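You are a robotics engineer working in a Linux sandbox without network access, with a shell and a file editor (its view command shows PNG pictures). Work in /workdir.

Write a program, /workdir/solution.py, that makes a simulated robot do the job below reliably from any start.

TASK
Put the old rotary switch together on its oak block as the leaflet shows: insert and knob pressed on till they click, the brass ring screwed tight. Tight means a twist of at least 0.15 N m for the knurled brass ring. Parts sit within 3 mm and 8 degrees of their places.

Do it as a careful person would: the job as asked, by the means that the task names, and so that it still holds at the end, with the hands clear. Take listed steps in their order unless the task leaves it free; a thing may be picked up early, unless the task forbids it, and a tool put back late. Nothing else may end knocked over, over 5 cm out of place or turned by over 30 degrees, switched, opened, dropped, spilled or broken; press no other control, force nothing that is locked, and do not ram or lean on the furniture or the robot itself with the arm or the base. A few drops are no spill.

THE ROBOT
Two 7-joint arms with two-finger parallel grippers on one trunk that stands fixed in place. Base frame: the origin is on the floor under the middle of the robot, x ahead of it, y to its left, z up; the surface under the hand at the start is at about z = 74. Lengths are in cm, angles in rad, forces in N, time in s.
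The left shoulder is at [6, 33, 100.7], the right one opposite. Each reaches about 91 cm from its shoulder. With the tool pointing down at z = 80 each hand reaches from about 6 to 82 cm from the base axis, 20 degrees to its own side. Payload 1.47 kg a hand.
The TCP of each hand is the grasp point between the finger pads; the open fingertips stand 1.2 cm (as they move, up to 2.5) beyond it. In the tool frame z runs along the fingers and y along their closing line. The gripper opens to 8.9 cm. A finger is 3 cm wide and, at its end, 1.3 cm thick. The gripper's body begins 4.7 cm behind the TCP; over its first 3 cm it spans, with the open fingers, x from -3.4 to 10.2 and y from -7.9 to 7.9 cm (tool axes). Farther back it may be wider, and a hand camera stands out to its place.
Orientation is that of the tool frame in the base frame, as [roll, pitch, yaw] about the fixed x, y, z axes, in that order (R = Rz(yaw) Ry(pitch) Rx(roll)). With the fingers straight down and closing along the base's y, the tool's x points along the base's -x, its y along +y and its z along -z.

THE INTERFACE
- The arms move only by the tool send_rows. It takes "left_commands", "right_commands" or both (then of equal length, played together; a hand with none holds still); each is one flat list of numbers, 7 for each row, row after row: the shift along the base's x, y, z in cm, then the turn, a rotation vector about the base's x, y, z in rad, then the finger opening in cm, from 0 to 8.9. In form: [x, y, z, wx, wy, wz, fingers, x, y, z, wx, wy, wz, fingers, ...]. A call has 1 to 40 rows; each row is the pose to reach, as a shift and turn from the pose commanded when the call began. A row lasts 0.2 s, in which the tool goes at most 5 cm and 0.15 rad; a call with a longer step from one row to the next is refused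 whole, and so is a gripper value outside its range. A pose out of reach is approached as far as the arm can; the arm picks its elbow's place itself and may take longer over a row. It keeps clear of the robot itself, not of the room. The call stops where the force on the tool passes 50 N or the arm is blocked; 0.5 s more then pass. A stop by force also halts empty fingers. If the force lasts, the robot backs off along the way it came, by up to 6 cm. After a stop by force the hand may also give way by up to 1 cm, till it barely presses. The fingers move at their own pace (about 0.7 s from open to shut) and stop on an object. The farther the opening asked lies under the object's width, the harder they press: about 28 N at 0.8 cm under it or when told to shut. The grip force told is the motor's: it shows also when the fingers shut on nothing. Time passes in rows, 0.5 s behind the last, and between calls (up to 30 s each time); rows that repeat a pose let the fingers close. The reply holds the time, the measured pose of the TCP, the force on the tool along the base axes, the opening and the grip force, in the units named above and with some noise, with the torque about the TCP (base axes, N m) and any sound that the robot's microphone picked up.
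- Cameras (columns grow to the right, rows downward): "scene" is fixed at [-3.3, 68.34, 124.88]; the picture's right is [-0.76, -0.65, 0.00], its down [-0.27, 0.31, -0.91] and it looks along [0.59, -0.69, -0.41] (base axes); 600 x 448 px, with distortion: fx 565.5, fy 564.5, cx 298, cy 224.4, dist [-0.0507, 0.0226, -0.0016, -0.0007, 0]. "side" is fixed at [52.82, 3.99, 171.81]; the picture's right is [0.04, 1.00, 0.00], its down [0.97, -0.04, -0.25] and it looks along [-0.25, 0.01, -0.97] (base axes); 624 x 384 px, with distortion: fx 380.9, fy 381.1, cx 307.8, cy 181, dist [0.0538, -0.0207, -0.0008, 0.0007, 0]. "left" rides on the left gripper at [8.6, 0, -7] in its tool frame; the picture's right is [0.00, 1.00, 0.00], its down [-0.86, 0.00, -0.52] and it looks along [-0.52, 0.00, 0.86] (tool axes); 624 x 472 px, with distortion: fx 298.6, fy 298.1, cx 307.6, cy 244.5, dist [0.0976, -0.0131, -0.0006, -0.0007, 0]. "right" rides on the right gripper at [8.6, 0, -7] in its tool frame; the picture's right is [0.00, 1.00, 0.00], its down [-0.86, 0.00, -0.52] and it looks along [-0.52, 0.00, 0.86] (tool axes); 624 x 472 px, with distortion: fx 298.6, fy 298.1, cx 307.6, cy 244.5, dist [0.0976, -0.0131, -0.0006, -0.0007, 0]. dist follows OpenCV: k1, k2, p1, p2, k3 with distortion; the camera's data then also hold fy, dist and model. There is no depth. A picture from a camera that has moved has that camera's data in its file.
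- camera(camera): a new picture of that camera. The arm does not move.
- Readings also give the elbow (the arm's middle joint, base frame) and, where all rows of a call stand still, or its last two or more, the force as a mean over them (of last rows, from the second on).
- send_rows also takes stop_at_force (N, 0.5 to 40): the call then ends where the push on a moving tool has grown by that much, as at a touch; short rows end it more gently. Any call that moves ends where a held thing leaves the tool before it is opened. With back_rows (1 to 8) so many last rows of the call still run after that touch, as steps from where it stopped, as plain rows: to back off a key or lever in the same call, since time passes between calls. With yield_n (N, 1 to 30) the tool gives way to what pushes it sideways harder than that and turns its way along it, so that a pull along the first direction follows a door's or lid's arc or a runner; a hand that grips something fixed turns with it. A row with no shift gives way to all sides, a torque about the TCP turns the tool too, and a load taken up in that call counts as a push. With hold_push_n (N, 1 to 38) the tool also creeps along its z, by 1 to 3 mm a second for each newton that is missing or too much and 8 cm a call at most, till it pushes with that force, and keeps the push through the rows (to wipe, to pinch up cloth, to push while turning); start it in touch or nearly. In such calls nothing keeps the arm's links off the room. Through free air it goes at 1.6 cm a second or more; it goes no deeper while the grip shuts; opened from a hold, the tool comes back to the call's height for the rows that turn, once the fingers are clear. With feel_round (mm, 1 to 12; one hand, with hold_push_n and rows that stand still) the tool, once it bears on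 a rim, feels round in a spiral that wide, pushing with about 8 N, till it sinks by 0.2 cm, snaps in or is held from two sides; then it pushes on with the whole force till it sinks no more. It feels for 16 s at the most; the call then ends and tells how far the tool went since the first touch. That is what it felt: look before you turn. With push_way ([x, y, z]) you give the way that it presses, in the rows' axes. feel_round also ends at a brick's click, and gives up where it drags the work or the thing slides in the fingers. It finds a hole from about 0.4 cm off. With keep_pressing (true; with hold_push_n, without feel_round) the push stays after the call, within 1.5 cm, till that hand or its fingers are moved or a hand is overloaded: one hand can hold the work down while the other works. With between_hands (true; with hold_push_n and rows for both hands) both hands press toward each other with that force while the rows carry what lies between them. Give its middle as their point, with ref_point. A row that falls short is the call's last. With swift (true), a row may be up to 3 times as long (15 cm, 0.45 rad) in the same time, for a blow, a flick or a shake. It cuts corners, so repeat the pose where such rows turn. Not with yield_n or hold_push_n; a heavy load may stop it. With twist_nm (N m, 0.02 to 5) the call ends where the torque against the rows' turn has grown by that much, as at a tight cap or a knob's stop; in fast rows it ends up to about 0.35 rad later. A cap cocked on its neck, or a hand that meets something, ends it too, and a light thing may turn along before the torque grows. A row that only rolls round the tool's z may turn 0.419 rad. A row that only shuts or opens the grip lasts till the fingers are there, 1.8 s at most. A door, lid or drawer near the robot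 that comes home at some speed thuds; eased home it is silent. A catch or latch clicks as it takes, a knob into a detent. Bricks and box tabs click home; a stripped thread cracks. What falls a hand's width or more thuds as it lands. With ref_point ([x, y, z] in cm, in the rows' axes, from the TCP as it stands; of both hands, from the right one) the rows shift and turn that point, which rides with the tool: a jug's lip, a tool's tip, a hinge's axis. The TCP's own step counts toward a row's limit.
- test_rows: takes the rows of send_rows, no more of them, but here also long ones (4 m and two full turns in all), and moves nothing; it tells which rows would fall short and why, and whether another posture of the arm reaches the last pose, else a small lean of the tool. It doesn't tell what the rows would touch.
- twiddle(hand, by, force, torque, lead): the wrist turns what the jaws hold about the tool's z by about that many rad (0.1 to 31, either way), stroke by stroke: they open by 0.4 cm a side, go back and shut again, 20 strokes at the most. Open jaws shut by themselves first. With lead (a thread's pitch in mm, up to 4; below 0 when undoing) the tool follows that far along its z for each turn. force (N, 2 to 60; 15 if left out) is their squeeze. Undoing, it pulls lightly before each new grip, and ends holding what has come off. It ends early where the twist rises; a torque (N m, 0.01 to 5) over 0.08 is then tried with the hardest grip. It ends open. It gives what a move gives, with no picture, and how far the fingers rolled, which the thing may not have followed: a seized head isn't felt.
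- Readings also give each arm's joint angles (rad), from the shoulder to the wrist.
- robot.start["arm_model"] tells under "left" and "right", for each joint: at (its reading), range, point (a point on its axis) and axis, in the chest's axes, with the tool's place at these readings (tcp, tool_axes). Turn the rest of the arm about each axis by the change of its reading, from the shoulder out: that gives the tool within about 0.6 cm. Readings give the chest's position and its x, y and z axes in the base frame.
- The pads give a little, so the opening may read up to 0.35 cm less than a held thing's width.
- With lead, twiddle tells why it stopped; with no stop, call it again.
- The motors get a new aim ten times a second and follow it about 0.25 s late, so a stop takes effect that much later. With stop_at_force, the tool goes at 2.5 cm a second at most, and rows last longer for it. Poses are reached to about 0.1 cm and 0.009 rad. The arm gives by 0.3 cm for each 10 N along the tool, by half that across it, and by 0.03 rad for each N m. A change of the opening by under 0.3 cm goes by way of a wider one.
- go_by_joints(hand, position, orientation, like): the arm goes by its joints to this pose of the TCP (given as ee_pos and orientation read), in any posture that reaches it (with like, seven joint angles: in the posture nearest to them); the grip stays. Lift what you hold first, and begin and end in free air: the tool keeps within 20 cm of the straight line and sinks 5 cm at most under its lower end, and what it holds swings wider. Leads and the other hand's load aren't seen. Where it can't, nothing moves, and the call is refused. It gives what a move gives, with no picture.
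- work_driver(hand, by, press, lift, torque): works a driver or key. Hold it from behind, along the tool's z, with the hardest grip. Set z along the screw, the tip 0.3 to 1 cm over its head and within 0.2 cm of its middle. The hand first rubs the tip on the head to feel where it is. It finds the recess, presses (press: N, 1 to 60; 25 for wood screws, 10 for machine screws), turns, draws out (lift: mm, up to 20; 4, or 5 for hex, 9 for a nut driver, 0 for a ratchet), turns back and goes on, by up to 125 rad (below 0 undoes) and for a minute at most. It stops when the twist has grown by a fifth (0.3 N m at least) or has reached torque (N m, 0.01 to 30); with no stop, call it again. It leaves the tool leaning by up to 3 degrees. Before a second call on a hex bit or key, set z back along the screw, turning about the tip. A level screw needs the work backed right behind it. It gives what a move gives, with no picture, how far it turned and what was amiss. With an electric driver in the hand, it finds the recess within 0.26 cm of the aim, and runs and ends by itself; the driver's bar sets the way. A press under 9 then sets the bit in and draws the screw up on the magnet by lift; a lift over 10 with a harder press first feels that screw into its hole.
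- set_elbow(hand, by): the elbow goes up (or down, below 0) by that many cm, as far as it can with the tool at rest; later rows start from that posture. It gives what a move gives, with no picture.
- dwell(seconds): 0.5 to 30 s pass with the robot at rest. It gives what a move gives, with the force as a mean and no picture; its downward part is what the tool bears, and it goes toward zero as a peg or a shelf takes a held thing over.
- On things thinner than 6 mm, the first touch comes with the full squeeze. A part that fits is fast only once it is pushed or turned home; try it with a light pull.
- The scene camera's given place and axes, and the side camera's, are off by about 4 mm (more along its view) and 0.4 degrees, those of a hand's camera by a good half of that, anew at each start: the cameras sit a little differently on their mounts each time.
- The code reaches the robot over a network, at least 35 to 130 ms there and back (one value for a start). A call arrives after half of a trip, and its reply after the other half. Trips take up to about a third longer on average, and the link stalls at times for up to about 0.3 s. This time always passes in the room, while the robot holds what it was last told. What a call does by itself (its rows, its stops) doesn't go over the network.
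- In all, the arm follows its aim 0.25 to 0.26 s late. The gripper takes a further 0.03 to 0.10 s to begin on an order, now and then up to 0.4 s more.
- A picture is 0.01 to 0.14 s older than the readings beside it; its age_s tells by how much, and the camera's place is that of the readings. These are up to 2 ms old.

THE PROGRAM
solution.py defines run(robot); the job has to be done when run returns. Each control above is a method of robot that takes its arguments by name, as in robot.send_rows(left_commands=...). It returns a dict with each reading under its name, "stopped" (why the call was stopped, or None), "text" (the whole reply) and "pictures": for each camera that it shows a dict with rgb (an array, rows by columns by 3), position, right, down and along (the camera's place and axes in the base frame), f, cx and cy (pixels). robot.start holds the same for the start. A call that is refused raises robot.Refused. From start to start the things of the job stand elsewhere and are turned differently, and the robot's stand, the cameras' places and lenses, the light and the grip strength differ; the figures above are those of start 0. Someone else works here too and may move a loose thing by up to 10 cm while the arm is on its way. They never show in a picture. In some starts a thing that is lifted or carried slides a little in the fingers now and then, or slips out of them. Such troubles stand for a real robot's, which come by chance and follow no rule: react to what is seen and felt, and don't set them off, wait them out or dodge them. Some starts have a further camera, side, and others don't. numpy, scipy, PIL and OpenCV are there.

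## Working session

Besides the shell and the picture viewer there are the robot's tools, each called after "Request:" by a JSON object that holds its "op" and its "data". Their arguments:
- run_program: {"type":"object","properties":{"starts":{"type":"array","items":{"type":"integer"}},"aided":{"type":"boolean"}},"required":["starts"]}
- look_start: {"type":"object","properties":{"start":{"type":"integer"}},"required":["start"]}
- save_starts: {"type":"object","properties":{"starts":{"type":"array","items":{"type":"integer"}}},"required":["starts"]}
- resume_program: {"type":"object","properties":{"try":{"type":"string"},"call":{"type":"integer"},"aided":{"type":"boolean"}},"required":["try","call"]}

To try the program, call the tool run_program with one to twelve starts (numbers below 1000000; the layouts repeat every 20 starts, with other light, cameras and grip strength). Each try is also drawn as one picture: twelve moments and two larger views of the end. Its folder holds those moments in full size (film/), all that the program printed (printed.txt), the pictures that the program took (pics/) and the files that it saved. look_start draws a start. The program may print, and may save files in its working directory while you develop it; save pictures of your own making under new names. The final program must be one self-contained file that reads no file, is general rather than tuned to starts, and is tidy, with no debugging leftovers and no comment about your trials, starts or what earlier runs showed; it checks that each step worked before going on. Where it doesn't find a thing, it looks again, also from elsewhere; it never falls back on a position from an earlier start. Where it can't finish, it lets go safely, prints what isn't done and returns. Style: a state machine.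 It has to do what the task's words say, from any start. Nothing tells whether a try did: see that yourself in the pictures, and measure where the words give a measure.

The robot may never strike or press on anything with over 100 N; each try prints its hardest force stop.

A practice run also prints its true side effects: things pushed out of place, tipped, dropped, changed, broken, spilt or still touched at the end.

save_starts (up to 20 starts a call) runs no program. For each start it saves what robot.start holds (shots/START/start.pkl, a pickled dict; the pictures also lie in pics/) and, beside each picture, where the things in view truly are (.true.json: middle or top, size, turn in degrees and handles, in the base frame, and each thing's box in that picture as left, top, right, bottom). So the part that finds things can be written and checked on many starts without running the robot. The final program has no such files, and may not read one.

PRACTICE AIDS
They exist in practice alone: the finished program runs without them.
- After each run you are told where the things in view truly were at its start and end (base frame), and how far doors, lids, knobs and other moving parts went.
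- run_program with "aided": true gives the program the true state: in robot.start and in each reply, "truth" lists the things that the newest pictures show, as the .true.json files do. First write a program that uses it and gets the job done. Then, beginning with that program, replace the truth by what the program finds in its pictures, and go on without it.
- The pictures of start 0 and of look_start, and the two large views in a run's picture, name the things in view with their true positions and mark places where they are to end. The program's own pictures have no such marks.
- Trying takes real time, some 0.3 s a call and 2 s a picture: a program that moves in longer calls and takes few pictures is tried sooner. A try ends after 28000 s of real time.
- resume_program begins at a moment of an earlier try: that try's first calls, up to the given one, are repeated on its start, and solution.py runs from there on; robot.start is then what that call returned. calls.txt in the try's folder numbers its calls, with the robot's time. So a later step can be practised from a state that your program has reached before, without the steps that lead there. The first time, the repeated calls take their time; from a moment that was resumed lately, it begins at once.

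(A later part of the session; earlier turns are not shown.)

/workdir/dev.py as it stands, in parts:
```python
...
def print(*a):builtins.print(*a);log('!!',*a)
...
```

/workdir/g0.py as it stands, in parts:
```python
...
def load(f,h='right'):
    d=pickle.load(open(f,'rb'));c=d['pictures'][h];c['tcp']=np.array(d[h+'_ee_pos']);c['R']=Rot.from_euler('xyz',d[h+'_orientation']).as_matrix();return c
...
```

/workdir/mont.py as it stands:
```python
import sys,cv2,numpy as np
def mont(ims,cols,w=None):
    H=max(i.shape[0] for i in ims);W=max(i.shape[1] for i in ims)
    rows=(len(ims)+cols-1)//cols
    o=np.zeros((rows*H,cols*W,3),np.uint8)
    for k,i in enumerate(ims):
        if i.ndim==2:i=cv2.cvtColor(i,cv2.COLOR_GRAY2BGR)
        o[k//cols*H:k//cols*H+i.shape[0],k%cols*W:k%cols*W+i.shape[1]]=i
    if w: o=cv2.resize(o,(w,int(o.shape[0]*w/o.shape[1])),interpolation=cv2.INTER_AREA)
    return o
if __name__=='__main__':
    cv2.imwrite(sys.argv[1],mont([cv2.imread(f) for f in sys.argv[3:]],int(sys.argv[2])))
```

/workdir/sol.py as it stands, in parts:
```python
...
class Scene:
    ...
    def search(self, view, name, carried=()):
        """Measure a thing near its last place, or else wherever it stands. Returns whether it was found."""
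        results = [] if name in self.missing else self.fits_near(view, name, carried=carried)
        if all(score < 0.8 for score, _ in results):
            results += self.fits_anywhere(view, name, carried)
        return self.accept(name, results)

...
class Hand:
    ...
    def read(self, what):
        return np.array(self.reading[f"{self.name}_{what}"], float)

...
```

```bash
cd /workdir && cat runs/071_start406/printed.txt; grep -n -E "^==|^!!|SEE .* True|DROP" runs/071_start406/log.txt | tail -70 | cut -c1-200
```

```text
insert: dropped on purpose
insert: the insert is nowhere to be seen
insert: the fingers met something
insert: the insert is nowhere to be seen
Not done: insert, cover, ring, screw, knob, check
sounds {'heard': 1, 'thud': 2} real 1369 sim 1240.2 pics 197
1:== SURVEY insert clicks 0 turns 0.00
3:  SEE search block True [0.96] <[41.57, -10.8, 74.0] 101.3>  err=[0.15, -0.18, 0.0]/0
5:  SEE search insert True [0.94] <[52.16, 4.85, 74.0] 90.1>  err=[0.06, -0.15, -0.0]/0
6:  SEE search knob True [1.0, 0.76] <[53.22, -24.27, 74.0] -177.3>  err=[0.22, -0.17, -0.0]/1
7:  SEE search ring True [0.91] <[51.98, -17.37, 74.0] 1.1>  err=[0.28, -0.17, 0.0]/-50
9:  SEE search cover True [0.91] <[44.75, -26.12, 74.0] 31.7>  err=[0.05, 0.18, 0.0]/28
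20:== LOCATE insert clicks 0 turns 0.00
21:== CALIBRATE insert clicks 0 turns 0.00
36:  SEE search block True [0.98] <[41.35, -10.3, 74.0] 101.0>  err=[-0.07, 0.32, 0.0]/0
37:  SEE search block True [0.99] <[41.22, -10.61, 74.0] 101.1>  err=[-0.2, 0.01, 0.0]/0
38:  SEE search block True [0.94] <[40.99, -10.5, 74.0] 101.0>  err=[-0.43, 0.12, 0.0]/0
39:  SEE search block True [0.96] <[41.12, -10.79, 74.0] 101.0>  err=[-0.3, -0.17, 0.0]/0
40:  SEE search block True [0.96] <[41.58, -10.83, 74.0] 100.9>  err=[0.16, -0.21, 0.0]/-0
42:== LOCATE insert clicks 0 turns 0.00
43:== GRASP insert clicks 0 turns 0.00
48:  SEE search insert True [0.96] <[52.12, 4.93, 74.0] 89.6>  err=[0.02, -0.07, 0.0]/-0
51:  SEE search insert True [0.98] <[52.08, 4.91, 74.0] 89.6>  err=[-0.02, -0.09, 0.0]/-0
54:  SEE follow insert True [0.89] <[52.1, 4.88, 74.0] 89.1>  err=[-0.0, -0.12, 0.0]/-1
58:== LOCATE insert clicks 0 turns 0.00
59:DROP insert over 0.11
64:!! insert: dropped on purpose
65:== RECOVER insert clicks 0 turns 0.00
67:== LOCATE insert clicks 0 turns 0.00
536:!! insert: the insert is nowhere to be seen
537:== RECOVER insert clicks 0 turns 0.00
539:== LOCATE insert clicks 0 turns 0.00
550:  SEE search insert True [0.71] <[55.27, 47.35, 74.0] 21.8>  err=[19.07, 81.75, 75.9]/54
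553:== CALIBRATE insert clicks 0 turns 0.00
570:  SEE search block True [0.97] <[41.35, -10.67, 74.0] 101.4>  err=[-0.07, -0.05, 0.0]/0
571:  SEE search block True [0.97] <[41.32, -10.49, 74.0] 101.6>  err=[-0.1, 0.13, 0.0]/1
572:  SEE search block True [0.95] <[41.24, -10.54, 74.0] 101.6>  err=[-0.18, 0.08, 0.0]/1
573:  SEE search block True [0.96] <[41.33, -10.46, 74.0] 101.5>  err=[-0.09, 0.16, 0.0]/1
574:  SEE search block True [0.98] <[41.58, -10.44, 74.0] 101.5>  err=[0.16, 0.18, 0.0]/1
576:== LOCATE insert clicks 0 turns 0.00
577:== GRASP insert clicks 0 turns 0.00
578:== REGRIP insert clicks 0 turns 0.00
588:!! insert: the fingers met something
589:== RECOVER insert clicks 0 turns 0.00
592:== LOCATE insert clicks 0 turns 0.00
1013:!! insert: the insert is nowhere to be seen
1019:!! Not done: insert, cover, ring, screw, knob, check
1020:!! sounds {'heard': 1, 'thud': 2} real 1369 sim 1240.2 pics 197
```

```bash
cd /workdir && cat vv.py; for r in 400 401 402 403 404 407 409; do echo "--- $r"; cat runs/071_start$r/printed.txt; done
```

```text
"""vv.py RUN tags... : picture with outlines + colour classes"""
import sys,pickle,numpy as np,cv2,sol as M,off
from mont import mont
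PAL=np.array([(60,120,60),(255,255,255),(170,220,230),(30,90,170),(30,30,90),(0,200,230),(200,60,0),(0,0,0)],np.uint8)
def load(run,tag):
    v=off.loadv(M,f'runs/{run}/v{int(tag):03d}.pkl');v.rgb=v.d['rgb'];v.hand.calibrated=True
    S=M.Scene();S.bodies={k:M.Pose(*b) for k,b in v.d['bodies'].items()};S.stack=v.d['stack'];S.missing=v.d['missing']
    v.held=v.d['held'] and M.Pose(*v.d['held'])
    return v,S
if __name__=='__main__':
    ims=[];cls='-c' in sys.argv;A=[a for a in sys.argv[2:] if a!='-c']
    for t in A:
        v,S=load(sys.argv[1],t);im=np.ascontiguousarray(v.rgb[...,::-1]);B=S.present
        if v.held:B[v.d['step']]=v.tool@v.held
        for n in B:
            for q in v.outline(n,B,5)[1]:cv2.circle(im,tuple(np.round(q).astype(int).tolist()),0,(255,0,255),-1)
        cv2.putText(im,t+' '+v.d['who'],(5,18),0,.6,(0,255,255),1)
        ims+=[im]+([PAL[v.colours]] if cls else [])
    cv2.imwrite('tmp/g.png',mont(ims,min(len(ims),4 if len(ims)>4 else 2),1600 if len(ims)>4 else None))
--- 400
insert: dropped on purpose
cover: dropped on purpose
cover: dropped on purpose
cover: the cover is nowhere to be seen
cover: the cover is nowhere to be seen
Not done: cover, ring, screw, knob, check
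sounds {'heard': 2, 'snap': 1, 'thud': 1} real 1174 sim 1030.5 pics 139
--- 401
insert: dropped on purpose
cover: dropped on purpose
cover: dropped on purpose
ring: dropped on purpose
ring: the ring slides over its thread, so it is upside down
ring: it found no way there; nothing moved
knob: dropped on purpose
The switch is put together.
sounds {'heard': 3, 'snap': 2, 'thud': 1} real 1545 sim 1205.3 pics 136
--- 402
insert: dropped on purpose
cover: dropped on purpose
cover: dropped on purpose
ring: dropped on purpose
ring: the ring slides over its thread, so it is upside down
ring: stopped in row 5 (left hand): the held thing left the tool; the commanded pose is now the measured one
knob: dropped on purpose
The switch is put together.
sounds {'heard': 2, 'snap': 2} real 1350 sim 1039.0 pics 131
--- 403
insert: the pictures of the block disagree
insert: dropped on purpose
cover: dropped on purpose
cover: dropped on purpose
ring: dropped on purpose
ring: the ring slides over its thread, so it is upside down
knob: dropped on purpose
The switch is put together.
sounds {'heard': 4, 'snap': 3, 'pop': 1} real 1373 sim 1102.4 pics 147
--- 404
insert: dropped on purpose
cover: dropped on purpose
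cover: dropped on purpose
ring: dropped on purpose
ring: the ring slides over its thread, so it is upside down
knob: dropped on purpose
The switch is put together.
sounds {'heard': 2, 'snap': 2} real 1389 sim 1164.6 pics 140
--- 407
insert: dropped on purpose
insert: the insert is nowhere to be seen
insert: the insert is nowhere to be seen
Not done: insert, cover, ring, screw, knob, check
sounds {} real 1105 sim 1015.8 pics 134
--- 409
insert: dropped on purpose
insert: the insert is nowhere to be seen
insert: the insert is nowhere to be seen
Not done: insert, cover, ring, screw, knob, check
sounds {} real 1041 sim 948.9 pics 129
```

```bash
cd /workdir && ls runs/*/log.txt | wc -l; cat > t27.py <<'E'
import re,glob,numpy as np,collections
good=collections.defaultdict(list);bad=[];load=collections.defaultdict(list)
for f in sorted(glob.glob('runs/0[4-7]*/log.txt')):
    L=open(f).read().split('\n');state=''
    for i,l in enumerate(L):
        if l.startswith('=='):state=l.split()[1];step=l.split()[2];first=True
        m=re.match(r'\s+SEE search (\w+) True \[([\d.]+).*?<\[(.*?)\].*err=\[(.*?)\]',l)
        if m and m[1]!='block' and state in('SURVEY','LOCATE'):
            e=np.linalg.norm(eval(m[4])[:2]);s=float(m[2])
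            (good[m[1]].append(s) if e<1.5 else bad.append((f,m[1],s,m[3],e)))
        m=re.search(r'move<rise .*? F\[(.*?)\].* o([\d.]+) g(\d+)',l)
        if m and state=='GRASP' and first and int(m[3])>10:
            load[step].append(eval(m[1])[2]);first=False
for k,v in good.items():print(k,len(v),np.percentile(v,[0,2,5,10,25,50]))
for b in bad:print(b)
for k,v in load.items():print(k,len(v),np.round([np.mean(v),np.std(v)],2),np.sort(v)[:6])
E
python t27.py
```

```text
92
cover 60 [0.76   0.7708 0.82   0.867  0.9    0.925 ]
insert 61 [0.76 0.84 0.86 0.88 0.92 0.94]
knob 60 [0.84  0.84  0.897 0.92  0.95  0.98 ]
ring 60 [0.73   0.73   0.749  0.75   0.8075 0.9   ]
('runs/071_start406/log.txt', 'insert', 0.71, '55.27, 47.35, 74.0', np.float64(83.94478780722481))
insert 68 [-0.94  0.48] [-2.2 -2.  -1.9 -1.9 -1.8 -1.7]
cover 84 [-0.21  0.54] [-1.3 -1.3 -1.2 -1.2 -1.2 -1.1]
ring 66 [-0.29  0.55] [-2.9 -1.1 -1.  -0.9 -0.9 -0.9]
knob 48 [-0.22  0.49] [-1.7 -1.3 -1.1 -0.9 -0.8 -0.8]
```

```bash
cd /workdir && cat off.py | head -40; sed -n 540,592p runs/071_start406/log.txt | cut -c1-200
```

```text
import pickle,glob,sys,os
import numpy as np,cv2
from mont import mont
class FH:
    def __init__(s,m): s.mount=m;s.calibrated=False
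def loadv(M,f,hand=None):
    d=pickle.load(open(f,'rb'))
    if d.get('jpg') is not None:d['rgb']=cv2.imdecode(d['jpg'],1)
    h=hand or FH(M.Pose(*d['mount']))
    v=M.View(d,h,M.Pose(*d['tool']),d['opening']);v.truth=d.get('truth');v.d=d
    return v
NAMES={'oak switch block':'block','porcelain switch insert':'insert','round switch cover':'cover','knurled brass ring':'ring','cream wing knob':'knob'}
def tposes(M,truth):
    o={}
    for t in truth:
        if t['name'] in NAMES:
            n=NAMES[t['name']];a=np.radians(t['yaw']);c=np.array(t['centre'],float);c[2]=t['foot_top_z'][0]
            if n=='block': c[:2]-=4.3*np.array([np.cos(a),np.sin(a)])
            o[n]=M.upright(c,a)
    return o
def draw(v,names,B,n=450,pad=16):
    u=np.vstack([v.outline(k,B)[1] for k in names])
    if not len(u): return np.zeros((n,n,3),np.uint8)
    lo=u.min(0);hi=u.max(0);m=(lo+hi)/2;k=n/((hi-lo).max()+pad)
    A=np.array([[k,0,n/2-k*m[0]],[0,k,n/2-k*m[1]]])
    im=cv2.warpAffine(np.ascontiguousarray(v.rgb[...,::-1]),A,(n,n),flags=cv2.INTER_CUBIC)
    for q in u: cv2.circle(im,tuple(np.round((A@[*q,1])*8).astype(int).tolist()),9,(255,0,255),-1,cv2.LINE_AA,3)
    return im
  [666] r swing<travel [32.98, 4.25, 104.36] y-83 F[-0.1, -0.1, 0.2] Tz-0.01 o8.87 g0 E[8, -30, 130] j-0.8 block=[41.42, -10.62, 74.0]/101/0 insert=[36.2, -34.4, -1.9]/-32/124 
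  [668] r swing<travel [29.98, -3.04, 104.29] y-44 F[-0.2, 0.5, -0.4] Tz0.0 o8.87 g0 E[-2, -32, 129] j-1.7 block=[41.42, -10.62, 74.0]/101/0 insert=[36.2, -34.4, -1.9]/-32/124 
  [670] r swing<travel [27.1, -10.43, 104.33] y-6 F[-0.3, 0.3, -0.2] Tz-0.04 o8.87 g0 E[-10, -32, 126] j-2.6 block=[41.42, -10.62, 74.0]/101/0 insert=[36.2, -34.4, -1.9]/-32/124 
  LOOK v105 find<locate
  SEE search insert False []  
  [671] r grip<look_round [27.11, -10.4, 104.32] y-6 F[-0.3, 0.0, 0.5] Tz-0.02 o8.87 g0 E[-10, -31, 126] j-2.6 block=[41.42, -10.62, 74.0]/101/0 insert=[36.2, -34.4, -1.9]/-32/124 
  [674] r swing<travel [29.91, -15.2, 104.32] y-101 F[0.1, -0.5, 0.0] Tz0.01 o8.87 g0 E[-10, -30, 126] j-1.1 block=[41.42, -10.62, 74.0]/101/0 insert=[36.2, -34.4, -1.9]/-32/124 
  [677] r swing<travel [32.77, -19.99, 104.32] y163 F[-0.3, 0.2, 0.4] Tz0.0 o8.87 g0 E[-8, -31, 127] j0.5 block=[41.42, -10.62, 74.0]/101/0 insert=[36.2, -34.4, -1.9]/-32/124 
  [679] r swing<travel [35.61, -24.72, 104.34] y68 F[0.2, -1.4, -0.5] Tz-0.03 o8.87 g0 E[-7, -30, 127] j2.0 block=[41.42, -10.62, 74.0]/101/0 insert=[36.2, -34.4, -1.9]/-32/124 
  LOOK v106 find<locate
  SEE search insert True [0.71] <[55.27, 47.35, 74.0] 21.8>  err=[19.07, 81.75, 75.9]/54
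  [682] r swing<travel [30.75, -31.83, 104.66] y119 F[-0.4, -0.4, 0.5] Tz0.01 o8.87 g0 E[-11, -29, 125] j1.0 block=[41.42, -10.62, 74.0]/101/0 insert=[36.2, -34.4, -1.9]/-32/124 
  [684] r swing<travel [25.98, -38.98, 104.99] y163 F[0.5, 0.4, -0.2] Tz0.01 o8.87 g0 E[-14, -28, 122] j0.0 block=[41.42, -10.62, 74.0]/101/0 insert=[36.2, -34.4, -1.9]/-32/124 
== CALIBRATE insert clicks 0 turns 0.00
  [685] l grip<look_round [26.04, 38.95, 105.01] y-163 F[0.2, -0.3, 0.0] Tz0.0 o8.88 g0 E[-14, 27, 122] j-0.0 block=[41.42, -10.62, 74.0]/101/0 insert=[36.2, -34.4, -1.9]/-32/124 
  [688] l swing<travel [29.0, 29.89, 101.41] y-159 F[0.2, -0.1, 0.5] Tz0.01 o8.88 g0 E[-13, 30, 123] j0.3 block=[41.42, -10.62, 74.0]/101/0 insert=[36.2, -34.4, -1.9]/-32/124 
  [689] l swing<travel [32.0, 20.7, 97.84] y-149 F[-1.4, 0.8, -1.0] Tz-0.03 o8.88 g0 E[-9, 30, 126] j0.7 block=[41.42, -10.62, 74.0]/101/0 insert=[36.2, -34.4, -1.9]/-32/124 
  [690] l swing<travel [35.04, 11.56, 94.23] y-131 F[0.2, -0.6, -0.3] Tz0.01 o8.88 g0 E[-1, 31, 130] j1.3 block=[41.42, -10.62, 74.0]/101/0 insert=[36.2, -34.4, -1.9]/-32/124 
  [692] l swing<travel [38.07, 2.38, 90.68] y-110 F[0.5, -0.8, 0.3] Tz0.0 o8.88 g0 E[9, 30, 130] j2.0 block=[41.42, -10.62, 74.0]/101/0 insert=[36.2, -34.4, -1.9]/-32/124 
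  [693] l swing<travel [41.01, -6.69, 87.12] y-87 F[-0.1, -0.8, 0.1] Tz-0.03 o8.88 g0 E[15, 23, 127] j2.5 block=[41.42, -10.62, 74.0]/101/0 insert=[36.2, -34.4, -1.9]/-32/124 
  LOOK v107 look_round<calibrate
  [695] l swing<travel [39.82, -10.06, 87.23] y-144 F[-0.3, 0.1, 0.2] Tz0.0 o8.88 g0 E[14, 19, 126] j1.9 block=[41.42, -10.62, 74.0]/101/0 insert=[36.2, -34.4, -1.9]/-32/124 
  LOOK v108 look_round<calibrate
  [697] l swing<travel [42.87, -8.79, 86.68] y-153 F[-0.1, 0.4, -0.7] Tz0.03 o8.88 g0 E[16, 21, 126] j1.4 block=[41.42, -10.62, 74.0]/101/0 insert=[36.2, -34.4, -1.9]/-32/124 
  [699] l swing<travel [45.89, -7.53, 86.2] y-162 F[0.3, 0.4, -0.8] Tz0.01 o8.88 g0 E[21, 21, 124] j0.9 block=[41.42, -10.62, 74.0]/101/0 insert=[36.2, -34.4, -1.9]/-32/124 
  LOOK v109 look_round<calibrate
  [700] l swing<travel [43.32, -9.91, 87.12] y159 F[1.1, -0.3, 0.2] Tz0.0 o8.88 g0 E[18, 20, 125] j0.5 block=[41.42, -10.62, 74.0]/101/0 insert=[36.2, -34.4, -1.9]/-32/124 
  LOOK v110 look_round<calibrate
  [703] l swing<travel [40.63, -11.34, 87.13] y79 F[0.5, 0.9, 0.0] Tz0.01 o8.88 g0 E[17, 21, 126] j-0.8 block=[41.42, -10.62, 74.0]/101/0 insert=[36.2, -34.4, -1.9]/-32/124 
  LOOK v111 look_round<calibrate
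  SEE search block True [0.97] <[41.35, -10.67, 74.0] 101.4>  err=[-0.07, -0.05, 0.0]/0
  SEE search block True [0.97] <[41.32, -10.49, 74.0] 101.6>  err=[-0.1, 0.13, 0.0]/1
  SEE search block True [0.95] <[41.24, -10.54, 74.0] 101.6>  err=[-0.18, 0.08, 0.0]/1
  SEE search block True [0.96] <[41.33, -10.46, 74.0] 101.5>  err=[-0.09, 0.16, 0.0]/1
  SEE search block True [0.98] <[41.58, -10.44, 74.0] 101.5>  err=[0.16, 0.18, 0.0]/1
  FIT calibrate block 0.98 <[41.45, -10.56, 74.0] 101.6> [-0.06 -0.14 -0.16] 5
== LOCATE insert clicks 0 turns 0.00
== GRASP insert clicks 0 turns 0.00
== REGRIP insert clicks 0 turns 0.00
  [707] l grip<regrip [40.62, -11.35, 87.14] y78 F[1.1, 0.0, -0.5] Tz-0.02 o5.8 g0 E[17, 21, 126] j-0.9 block=[41.42, -10.62, 74.0]/101/0 insert=[36.2, -34.4, -1.9]/-32/124 
  [708] l swing<travel [43.55, 0.45, 86.95] y82 F[0.0, 0.9, 0.7] Tz-0.01 o5.8 g0 E[15, 25, 128] j-1.0 block=[41.42, -10.62, 74.0]/101/0 insert=[36.2, -34.4, -1.9]/-32/124 
  [709] l swing<travel [46.48, 12.17, 86.68] y88 F[0.3, 0.2, -0.3] Tz-0.01 o5.8 g0 E[13, 29, 129] j-1.1 block=[41.42, -10.62, 74.0]/101/0 insert=[36.2, -34.4, -1.9]/-32/124 
  [711] l swing<travel [49.42, 23.69, 86.48] y96 F[-1.0, -0.4, -0.3] Tz-0.01 o5.8 g0 E[13, 31, 130] j-1.2 block=[41.42, -10.62, 74.0]/101/0 insert=[36.2, -34.4, -1.9]/-32/124 
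  [712] l swing<travel [52.35, 35.45, 86.22] y103 F[0.0, 0.2, 0.6] Tz0.02 o5.8 g0 E[15, 32, 129] j-1.3 block=[41.42, -10.62, 74.0]/101/0 insert=[36.2, -34.4, -1.9]/-32/124 
  [713] l swing<travel [55.33, 47.14, 85.92] y109 F[1.0, 0.2, 0.4] Tz0.04 o5.8 g0 E[20, 32, 127] j-1.6 block=[41.42, -10.62, 74.0]/101/0 insert=[36.2, -34.4, -1.9]/-32/124 
  LOOK v112 regrip<<module>
  SEE search insert False [0.06]  
  [718] l move<regrip [55.23, 47.12, 79.45] y109 F[-0.3, -0.6, 0.4] Tz-0.03 o5.8 g0 E[23, 32, 125] j-1.6 block=[41.42, -10.62, 74.0]/101/0 insert=[36.2, -34.4, -1.9]/-32/124 | stopped in row 18 (left 
!! insert: the fingers met something
== RECOVER insert clicks 0 turns 0.00
  [720] l grip<back_off [55.26, 47.22, 79.54] y109 F[0.9, 0.4, 0.1] Tz-0.03 o7.24 g0 E[23, 32, 125] j-1.6 block=[41.42, -10.62, 74.0]/101/0 insert=[36.2, -34.4, -1.9]/-32/124 
  [722] l move<rise [55.28, 47.1, 87.04] y109 F[-1.1, 0.0, 0.1] Tz0.02 o7.24 g0 E[19, 32, 128] j-1.5 block=[41.42, -10.62, 74.0]/101/0 insert=[36.2, -34.4, -1.9]/-32/124 
== LOCATE insert clicks 0 turns 0.00
```

```bash
cd /workdir && sed -n 60,116p runs/071_start408/log.txt | grep -v FIT | cut -c1-220; python vv.py 071_start408 12 13 14 15; python - <<'E'
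import pickle
d=pickle.load(open('/workdir/runs/071_start408/v014.pkl','rb'))
for t in d['truth']:print(t['name'],t['centre'],t.get('yaw'),t.get('tilt'))
E
```

```text
== LOCATE insert clicks 0 turns 0.00
DROP insert free 1.0
  [67] r swing<travel [42.86, 5.22, 86.01] y124 F[0.5, 0.0, -1.0] Tz-0.01 o4.54 g24 E[16, -22, 127] j1.8 block=[36.25, -22.99, 74.0]/52/0 insert=[42.8, 5.3, 83.3]/-163/0 inhand=[-0.1, 0.01, 2.71] 
  [68] r swing<travel [47.36, -3.37, 86.02] y122 F[0.6, -0.3, -0.3] Tz-0.01 o4.54 g23 E[16, -25, 127] j1.6 block=[36.25, -22.99, 74.0]/52/0 insert=[47.3, -3.3, 83.3]/-165/1 inhand=[-0.09, 0.03, 2.72] 
  [70] r swing<travel [47.43, -3.41, 85.94] y122 F[0.3, -0.8, -1.0] Tz0.01 o4.54 g22 E[16, -22, 126] j2.1 block=[36.25, -22.99, 74.0]/52/0 insert=[47.5, -3.5, 82.2]/-163/28 inhand=[-1.69, -0.01, 3.34] 
  [71] r swing<travel [47.47, -3.38, 86.03] y122 F[0.5, -1.1, -0.1] Tz-0.01 o4.54 g23 E[17, -16, 122] j2.4 block=[36.25, -22.99, 74.0]/52/0 insert=[47.6, -3.6, 82.1]/-157/57 inhand=[-3.16, 0.0, 2.35] 
  [73] r move<travel [47.33, -3.31, 82.19] y122 F[0.5, 0.1, -0.1] Tz-0.02 o4.54 g23 E[18, -15, 121] j2.5 block=[36.25, -22.99, 74.0]/52/0 insert=[47.4, -3.5, 78.3]/-157/57 inhand=[-3.15, 0.03, 2.29] 
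  [74] r grip<_align [47.33, -3.31, 82.2] y122 F[0.2, -0.5, 0.7] Tz0.01 o7.45 g0 E[18, -15, 121] j2.5 block=[36.25, -22.99, 74.0]/52/0 insert=[42.4, -1.8, 72.0]/-40/117 
  [76] r _align<<module> [47.33, -3.31, 82.19] y122 F[-0.9, -0.4, 0.7] Tz0.03 o7.45 g0 E[18, -15, 121] j2.5 block=[36.25, -22.99, 74.0]/52/0 insert=[40.4, -1.2, 71.6]/-23/123 
!! insert: dropped on purpose
== RECOVER insert clicks 0 turns 0.00
  [78] r grip<back_off [47.33, -3.31, 82.19] y122 F[1.0, -0.3, -0.5] Tz0.0 o8.9 g0 E[18, -15, 121] j2.5 block=[36.25, -22.99, 74.0]/52/0 insert=[40.4, -1.2, 71.6]/-23/123 
  [79] r move<rise [47.42, -3.2, 86.86] y122 F[-0.3, -0.3, -0.7] Tz-0.04 o8.9 g0 E[17, -16, 123] j2.4 block=[36.25, -22.99, 74.0]/52/0 insert=[40.4, -1.2, 71.6]/-23/123 
== LOCATE insert clicks 0 turns 0.00
  [81] r swing<travel [47.32, -3.24, 86.91] y122 F[-0.5, 0.2, 0.2] Tz0.05 o8.9 g0 E[16, -22, 127] j2.1 block=[36.25, -22.99, 74.0]/52/0 insert=[40.4, -1.2, 71.6]/-23/123 
  [82] r swing<travel [47.31, -3.24, 86.9] y122 F[0.3, -0.2, 0.0] Tz0.0 o8.9 g0 E[16, -26, 128] j1.6 block=[36.25, -22.99, 74.0]/52/0 insert=[40.4, -1.2, 71.6]/-23/123 
  [84] r swing<travel [43.08, -3.64, 92.71] y-160 F[-0.5, -0.4, 0.5] Tz-0.01 o8.9 g0 E[12, -29, 130] j0.3 block=[36.25, -22.99, 74.0]/52/0 insert=[40.4, -1.2, 71.6]/-23/123 
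  [87] r swing<travel [38.76, -4.16, 98.49] y-82 F[0.1, 0.5, -0.5] Tz0.01 o8.9 g0 E[7, -31, 131] j-1.0 block=[36.25, -22.99, 74.0]/52/0 insert=[40.4, -1.2, 71.6]/-23/123 
  [89] r swing<travel [34.44, -4.55, 104.16] y-3 F[0.0, -0.3, -0.2] Tz-0.01 o8.9 g0 E[2, -32, 130] j-2.4 block=[36.25, -22.99, 74.0]/52/0 insert=[40.4, -1.2, 71.6]/-23/123 
  LOOK v012 find<locate
  [91] r grip<look_round [34.45, -4.55, 104.16] y-4 F[-0.2, 0.1, -0.6] Tz-0.06 o8.9 g0 E[2, -32, 130] j-2.4 block=[36.25, -22.99, 74.0]/52/0 insert=[40.4, -1.2, 71.6]/-23/123 
  [94] r swing<travel [36.18, -4.49, 98.14] y-96 F[-0.7, 0.0, 0.5] Tz0.03 o8.9 g0 E[4, -31, 130] j-0.8 block=[36.25, -22.99, 74.0]/52/0 insert=[40.4, -1.2, 71.6]/-23/123 
  [96] r swing<travel [38.01, -4.41, 92.05] y171 F[0.0, 0.9, 0.3] Tz-0.05 o8.9 g0 E[8, -31, 130] j0.9 block=[36.25, -22.99, 74.0]/52/0 insert=[40.4, -1.2, 71.6]/-23/123 
  [99] r swing<travel [39.78, -4.34, 85.98] y79 F[0.2, 0.6, -0.4] Tz-0.02 o8.9 g0 E[12, -29, 130] j2.5 block=[36.25, -22.99, 74.0]/52/0 insert=[40.4, -1.2, 71.6]/-23/123 
  LOOK v013 look_round<find
  [101] r swing<travel [39.02, -1.03, 86.09] y136 F[-0.1, -0.7, 0.2] Tz-0.02 o8.9 g0 E[12, -26, 129] j2.0 block=[36.25, -22.99, 74.0]/52/0 insert=[40.4, -1.2, 71.6]/-23/123 
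  LOOK v014 look_round<find
  [103] r swing<travel [41.64, -2.61, 86.05] y145 F[0.3, 0.3, 0.1] Tz-0.03 o8.9 g0 E[13, -27, 129] j1.4 block=[36.25, -22.99, 74.0]/52/0 insert=[40.4, -1.2, 71.6]/-23/123 
  [104] r swing<travel [44.33, -4.25, 86.09] y153 F[-0.5, 0.0, 0.2] Tz-0.03 o8.9 g0 E[17, -27, 128] j0.9 block=[36.25, -22.99, 74.0]/52/0 insert=[40.4, -1.2, 71.6]/-23/123 
  [106] r move<travel [44.15, -4.21, 85.05] y153 F[0.3, -0.8, -0.4] Tz-0.02 o8.9 g0 E[17, -26, 127] j0.9 block=[36.25, -22.99, 74.0]/52/0 insert=[40.4, -1.2, 71.6]/-23/123 
  LOOK v015 look_round<find
  [107] r move<rise [44.3, -4.3, 85.91] y153 F[0.0, -1.2, 0.4] Tz0.0 o8.9 g0 E[17, -26, 128] j0.9 block=[36.25, -22.99, 74.0]/52/0 insert=[40.4, -1.2, 71.6]/-23/123 
  [108] r swing<travel [42.12, -1.64, 86.04] y-166 F[-0.5, -0.1, 0.1] Tz0.01 o8.9 g0 E[14, -27, 129] j0.5 block=[36.25, -22.99, 74.0]/52/0 insert=[40.4, -1.2, 71.6]/-23/123 
  LOOK v016 look_round<find
  [111] r swing<travel [39.78, -0.15, 85.99] y-86 F[-0.6, -0.4, -1.4] Tz0.0 o8.9 g0 E[13, -26, 129] j-0.9 block=[36.25, -22.99, 74.0]/52/0 insert=[40.4, -1.2, 71.6]/-23/123 
  LOOK v017 look_round<find
  SEE search_anyhow insert True [0.98, 0.48, 0.44] <[39.12, -2.82, 76.78] 8.8>  err=[-1.28, -1.62, 5.18]/32
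== GRASP insert clicks 0 turns 0.00
== REGRIP insert clicks 0 turns 0.00
  [117] r grip<regrip [39.78, -0.15, 85.98] y-86 F[-0.1, -0.2, -0.3] Tz0.0 o5.87 g0 E[13, -26, 129] j-0.9 block=[36.25, -22.99, 74.0]/52/0 insert=[40.4, -1.2, 71.6]/-23/123 
  [119] r swing<travel [40.27, -1.01, 85.97] y-119 F[0.3, 0.3, -0.1] Tz0.0 o5.87 g0 E[13, -26, 129] j-0.3 block=[36.25, -22.99, 74.0]/52/0 insert=[40.4, -1.2, 71.6]/-23/123 
  [120] r swing<travel [40.28, -0.9, 86.03] y-119 F[0.5, 0.3, 0.0] Tz-0.01 o5.87 g0 E[18, -21, 125] j-0.2 block=[36.25, -22.99, 74.0]/52/0 insert=[40.4, -1.2, 71.6]/-23/123 
  [122] r swing<travel [40.28, -1.0, 86.05] y-119 F[-0.7, -0.5, 1.3] Tz-0.02 o5.87 g0 E[22, -15, 118] j-0.2 block=[36.25, -22.99, 74.0]/52/0 insert=[40.4, -1.2, 71.6]/-23/123 
  [127] r move<regrip [40.28, -1.02, 79.03] y-119 F[-1.0, -0.7, 1.2] Tz0.02 o5.87 g0 E[23, -14, 115] j-0.2 block=[36.25, -22.99, 74.0]/52/0 insert=[40.4, -1.2, 71.6]/-23/123 | stopped in row 20 (right hand): the force on
!! insert: the fingers met something
== RECOVER insert clicks 0 turns 0.00
  [128] r grip<back_off [40.28, -1.02, 79.03] y-119 F[0.2, -0.3, -0.3] Tz0.02 o7.41 g0 E[24, -14, 115] j-0.2 block=[36.25, -22.99, 74.0]/52/0 insert=[40.4, -1.2, 71.6]/-23/123 
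  [130] r move<rise [40.22, -0.91, 87.11] y-119 F[-0.2, -0.1, -0.7] Tz-0.02 o7.41 g0 E[22, -15, 117] j-0.2 block=[36.25, -22.99, 74.0]/52/0 insert=[40.4, -1.2, 71.6]/-23/123 
== LOCATE insert clicks 0 turns 0.00
oak switch block [38.9, -19.6, 75.5] 52.0 0
round switch cover [46.4, 1.9, 75.3] 132.0 0
porcelain switch insert [40.4, -1.2, 75.5] -23.0 123
knurled brass ring [57.4, 21.6, 74.4] -32.0 0
cream wing knob [38.2, 0.5, 75.2] -132.0 0
switch leaflet [72.6, 8.3, 87.3] -87.0 0
two-hole fuse cover [40.0, 61.0, 75.8] -8.0 0
```

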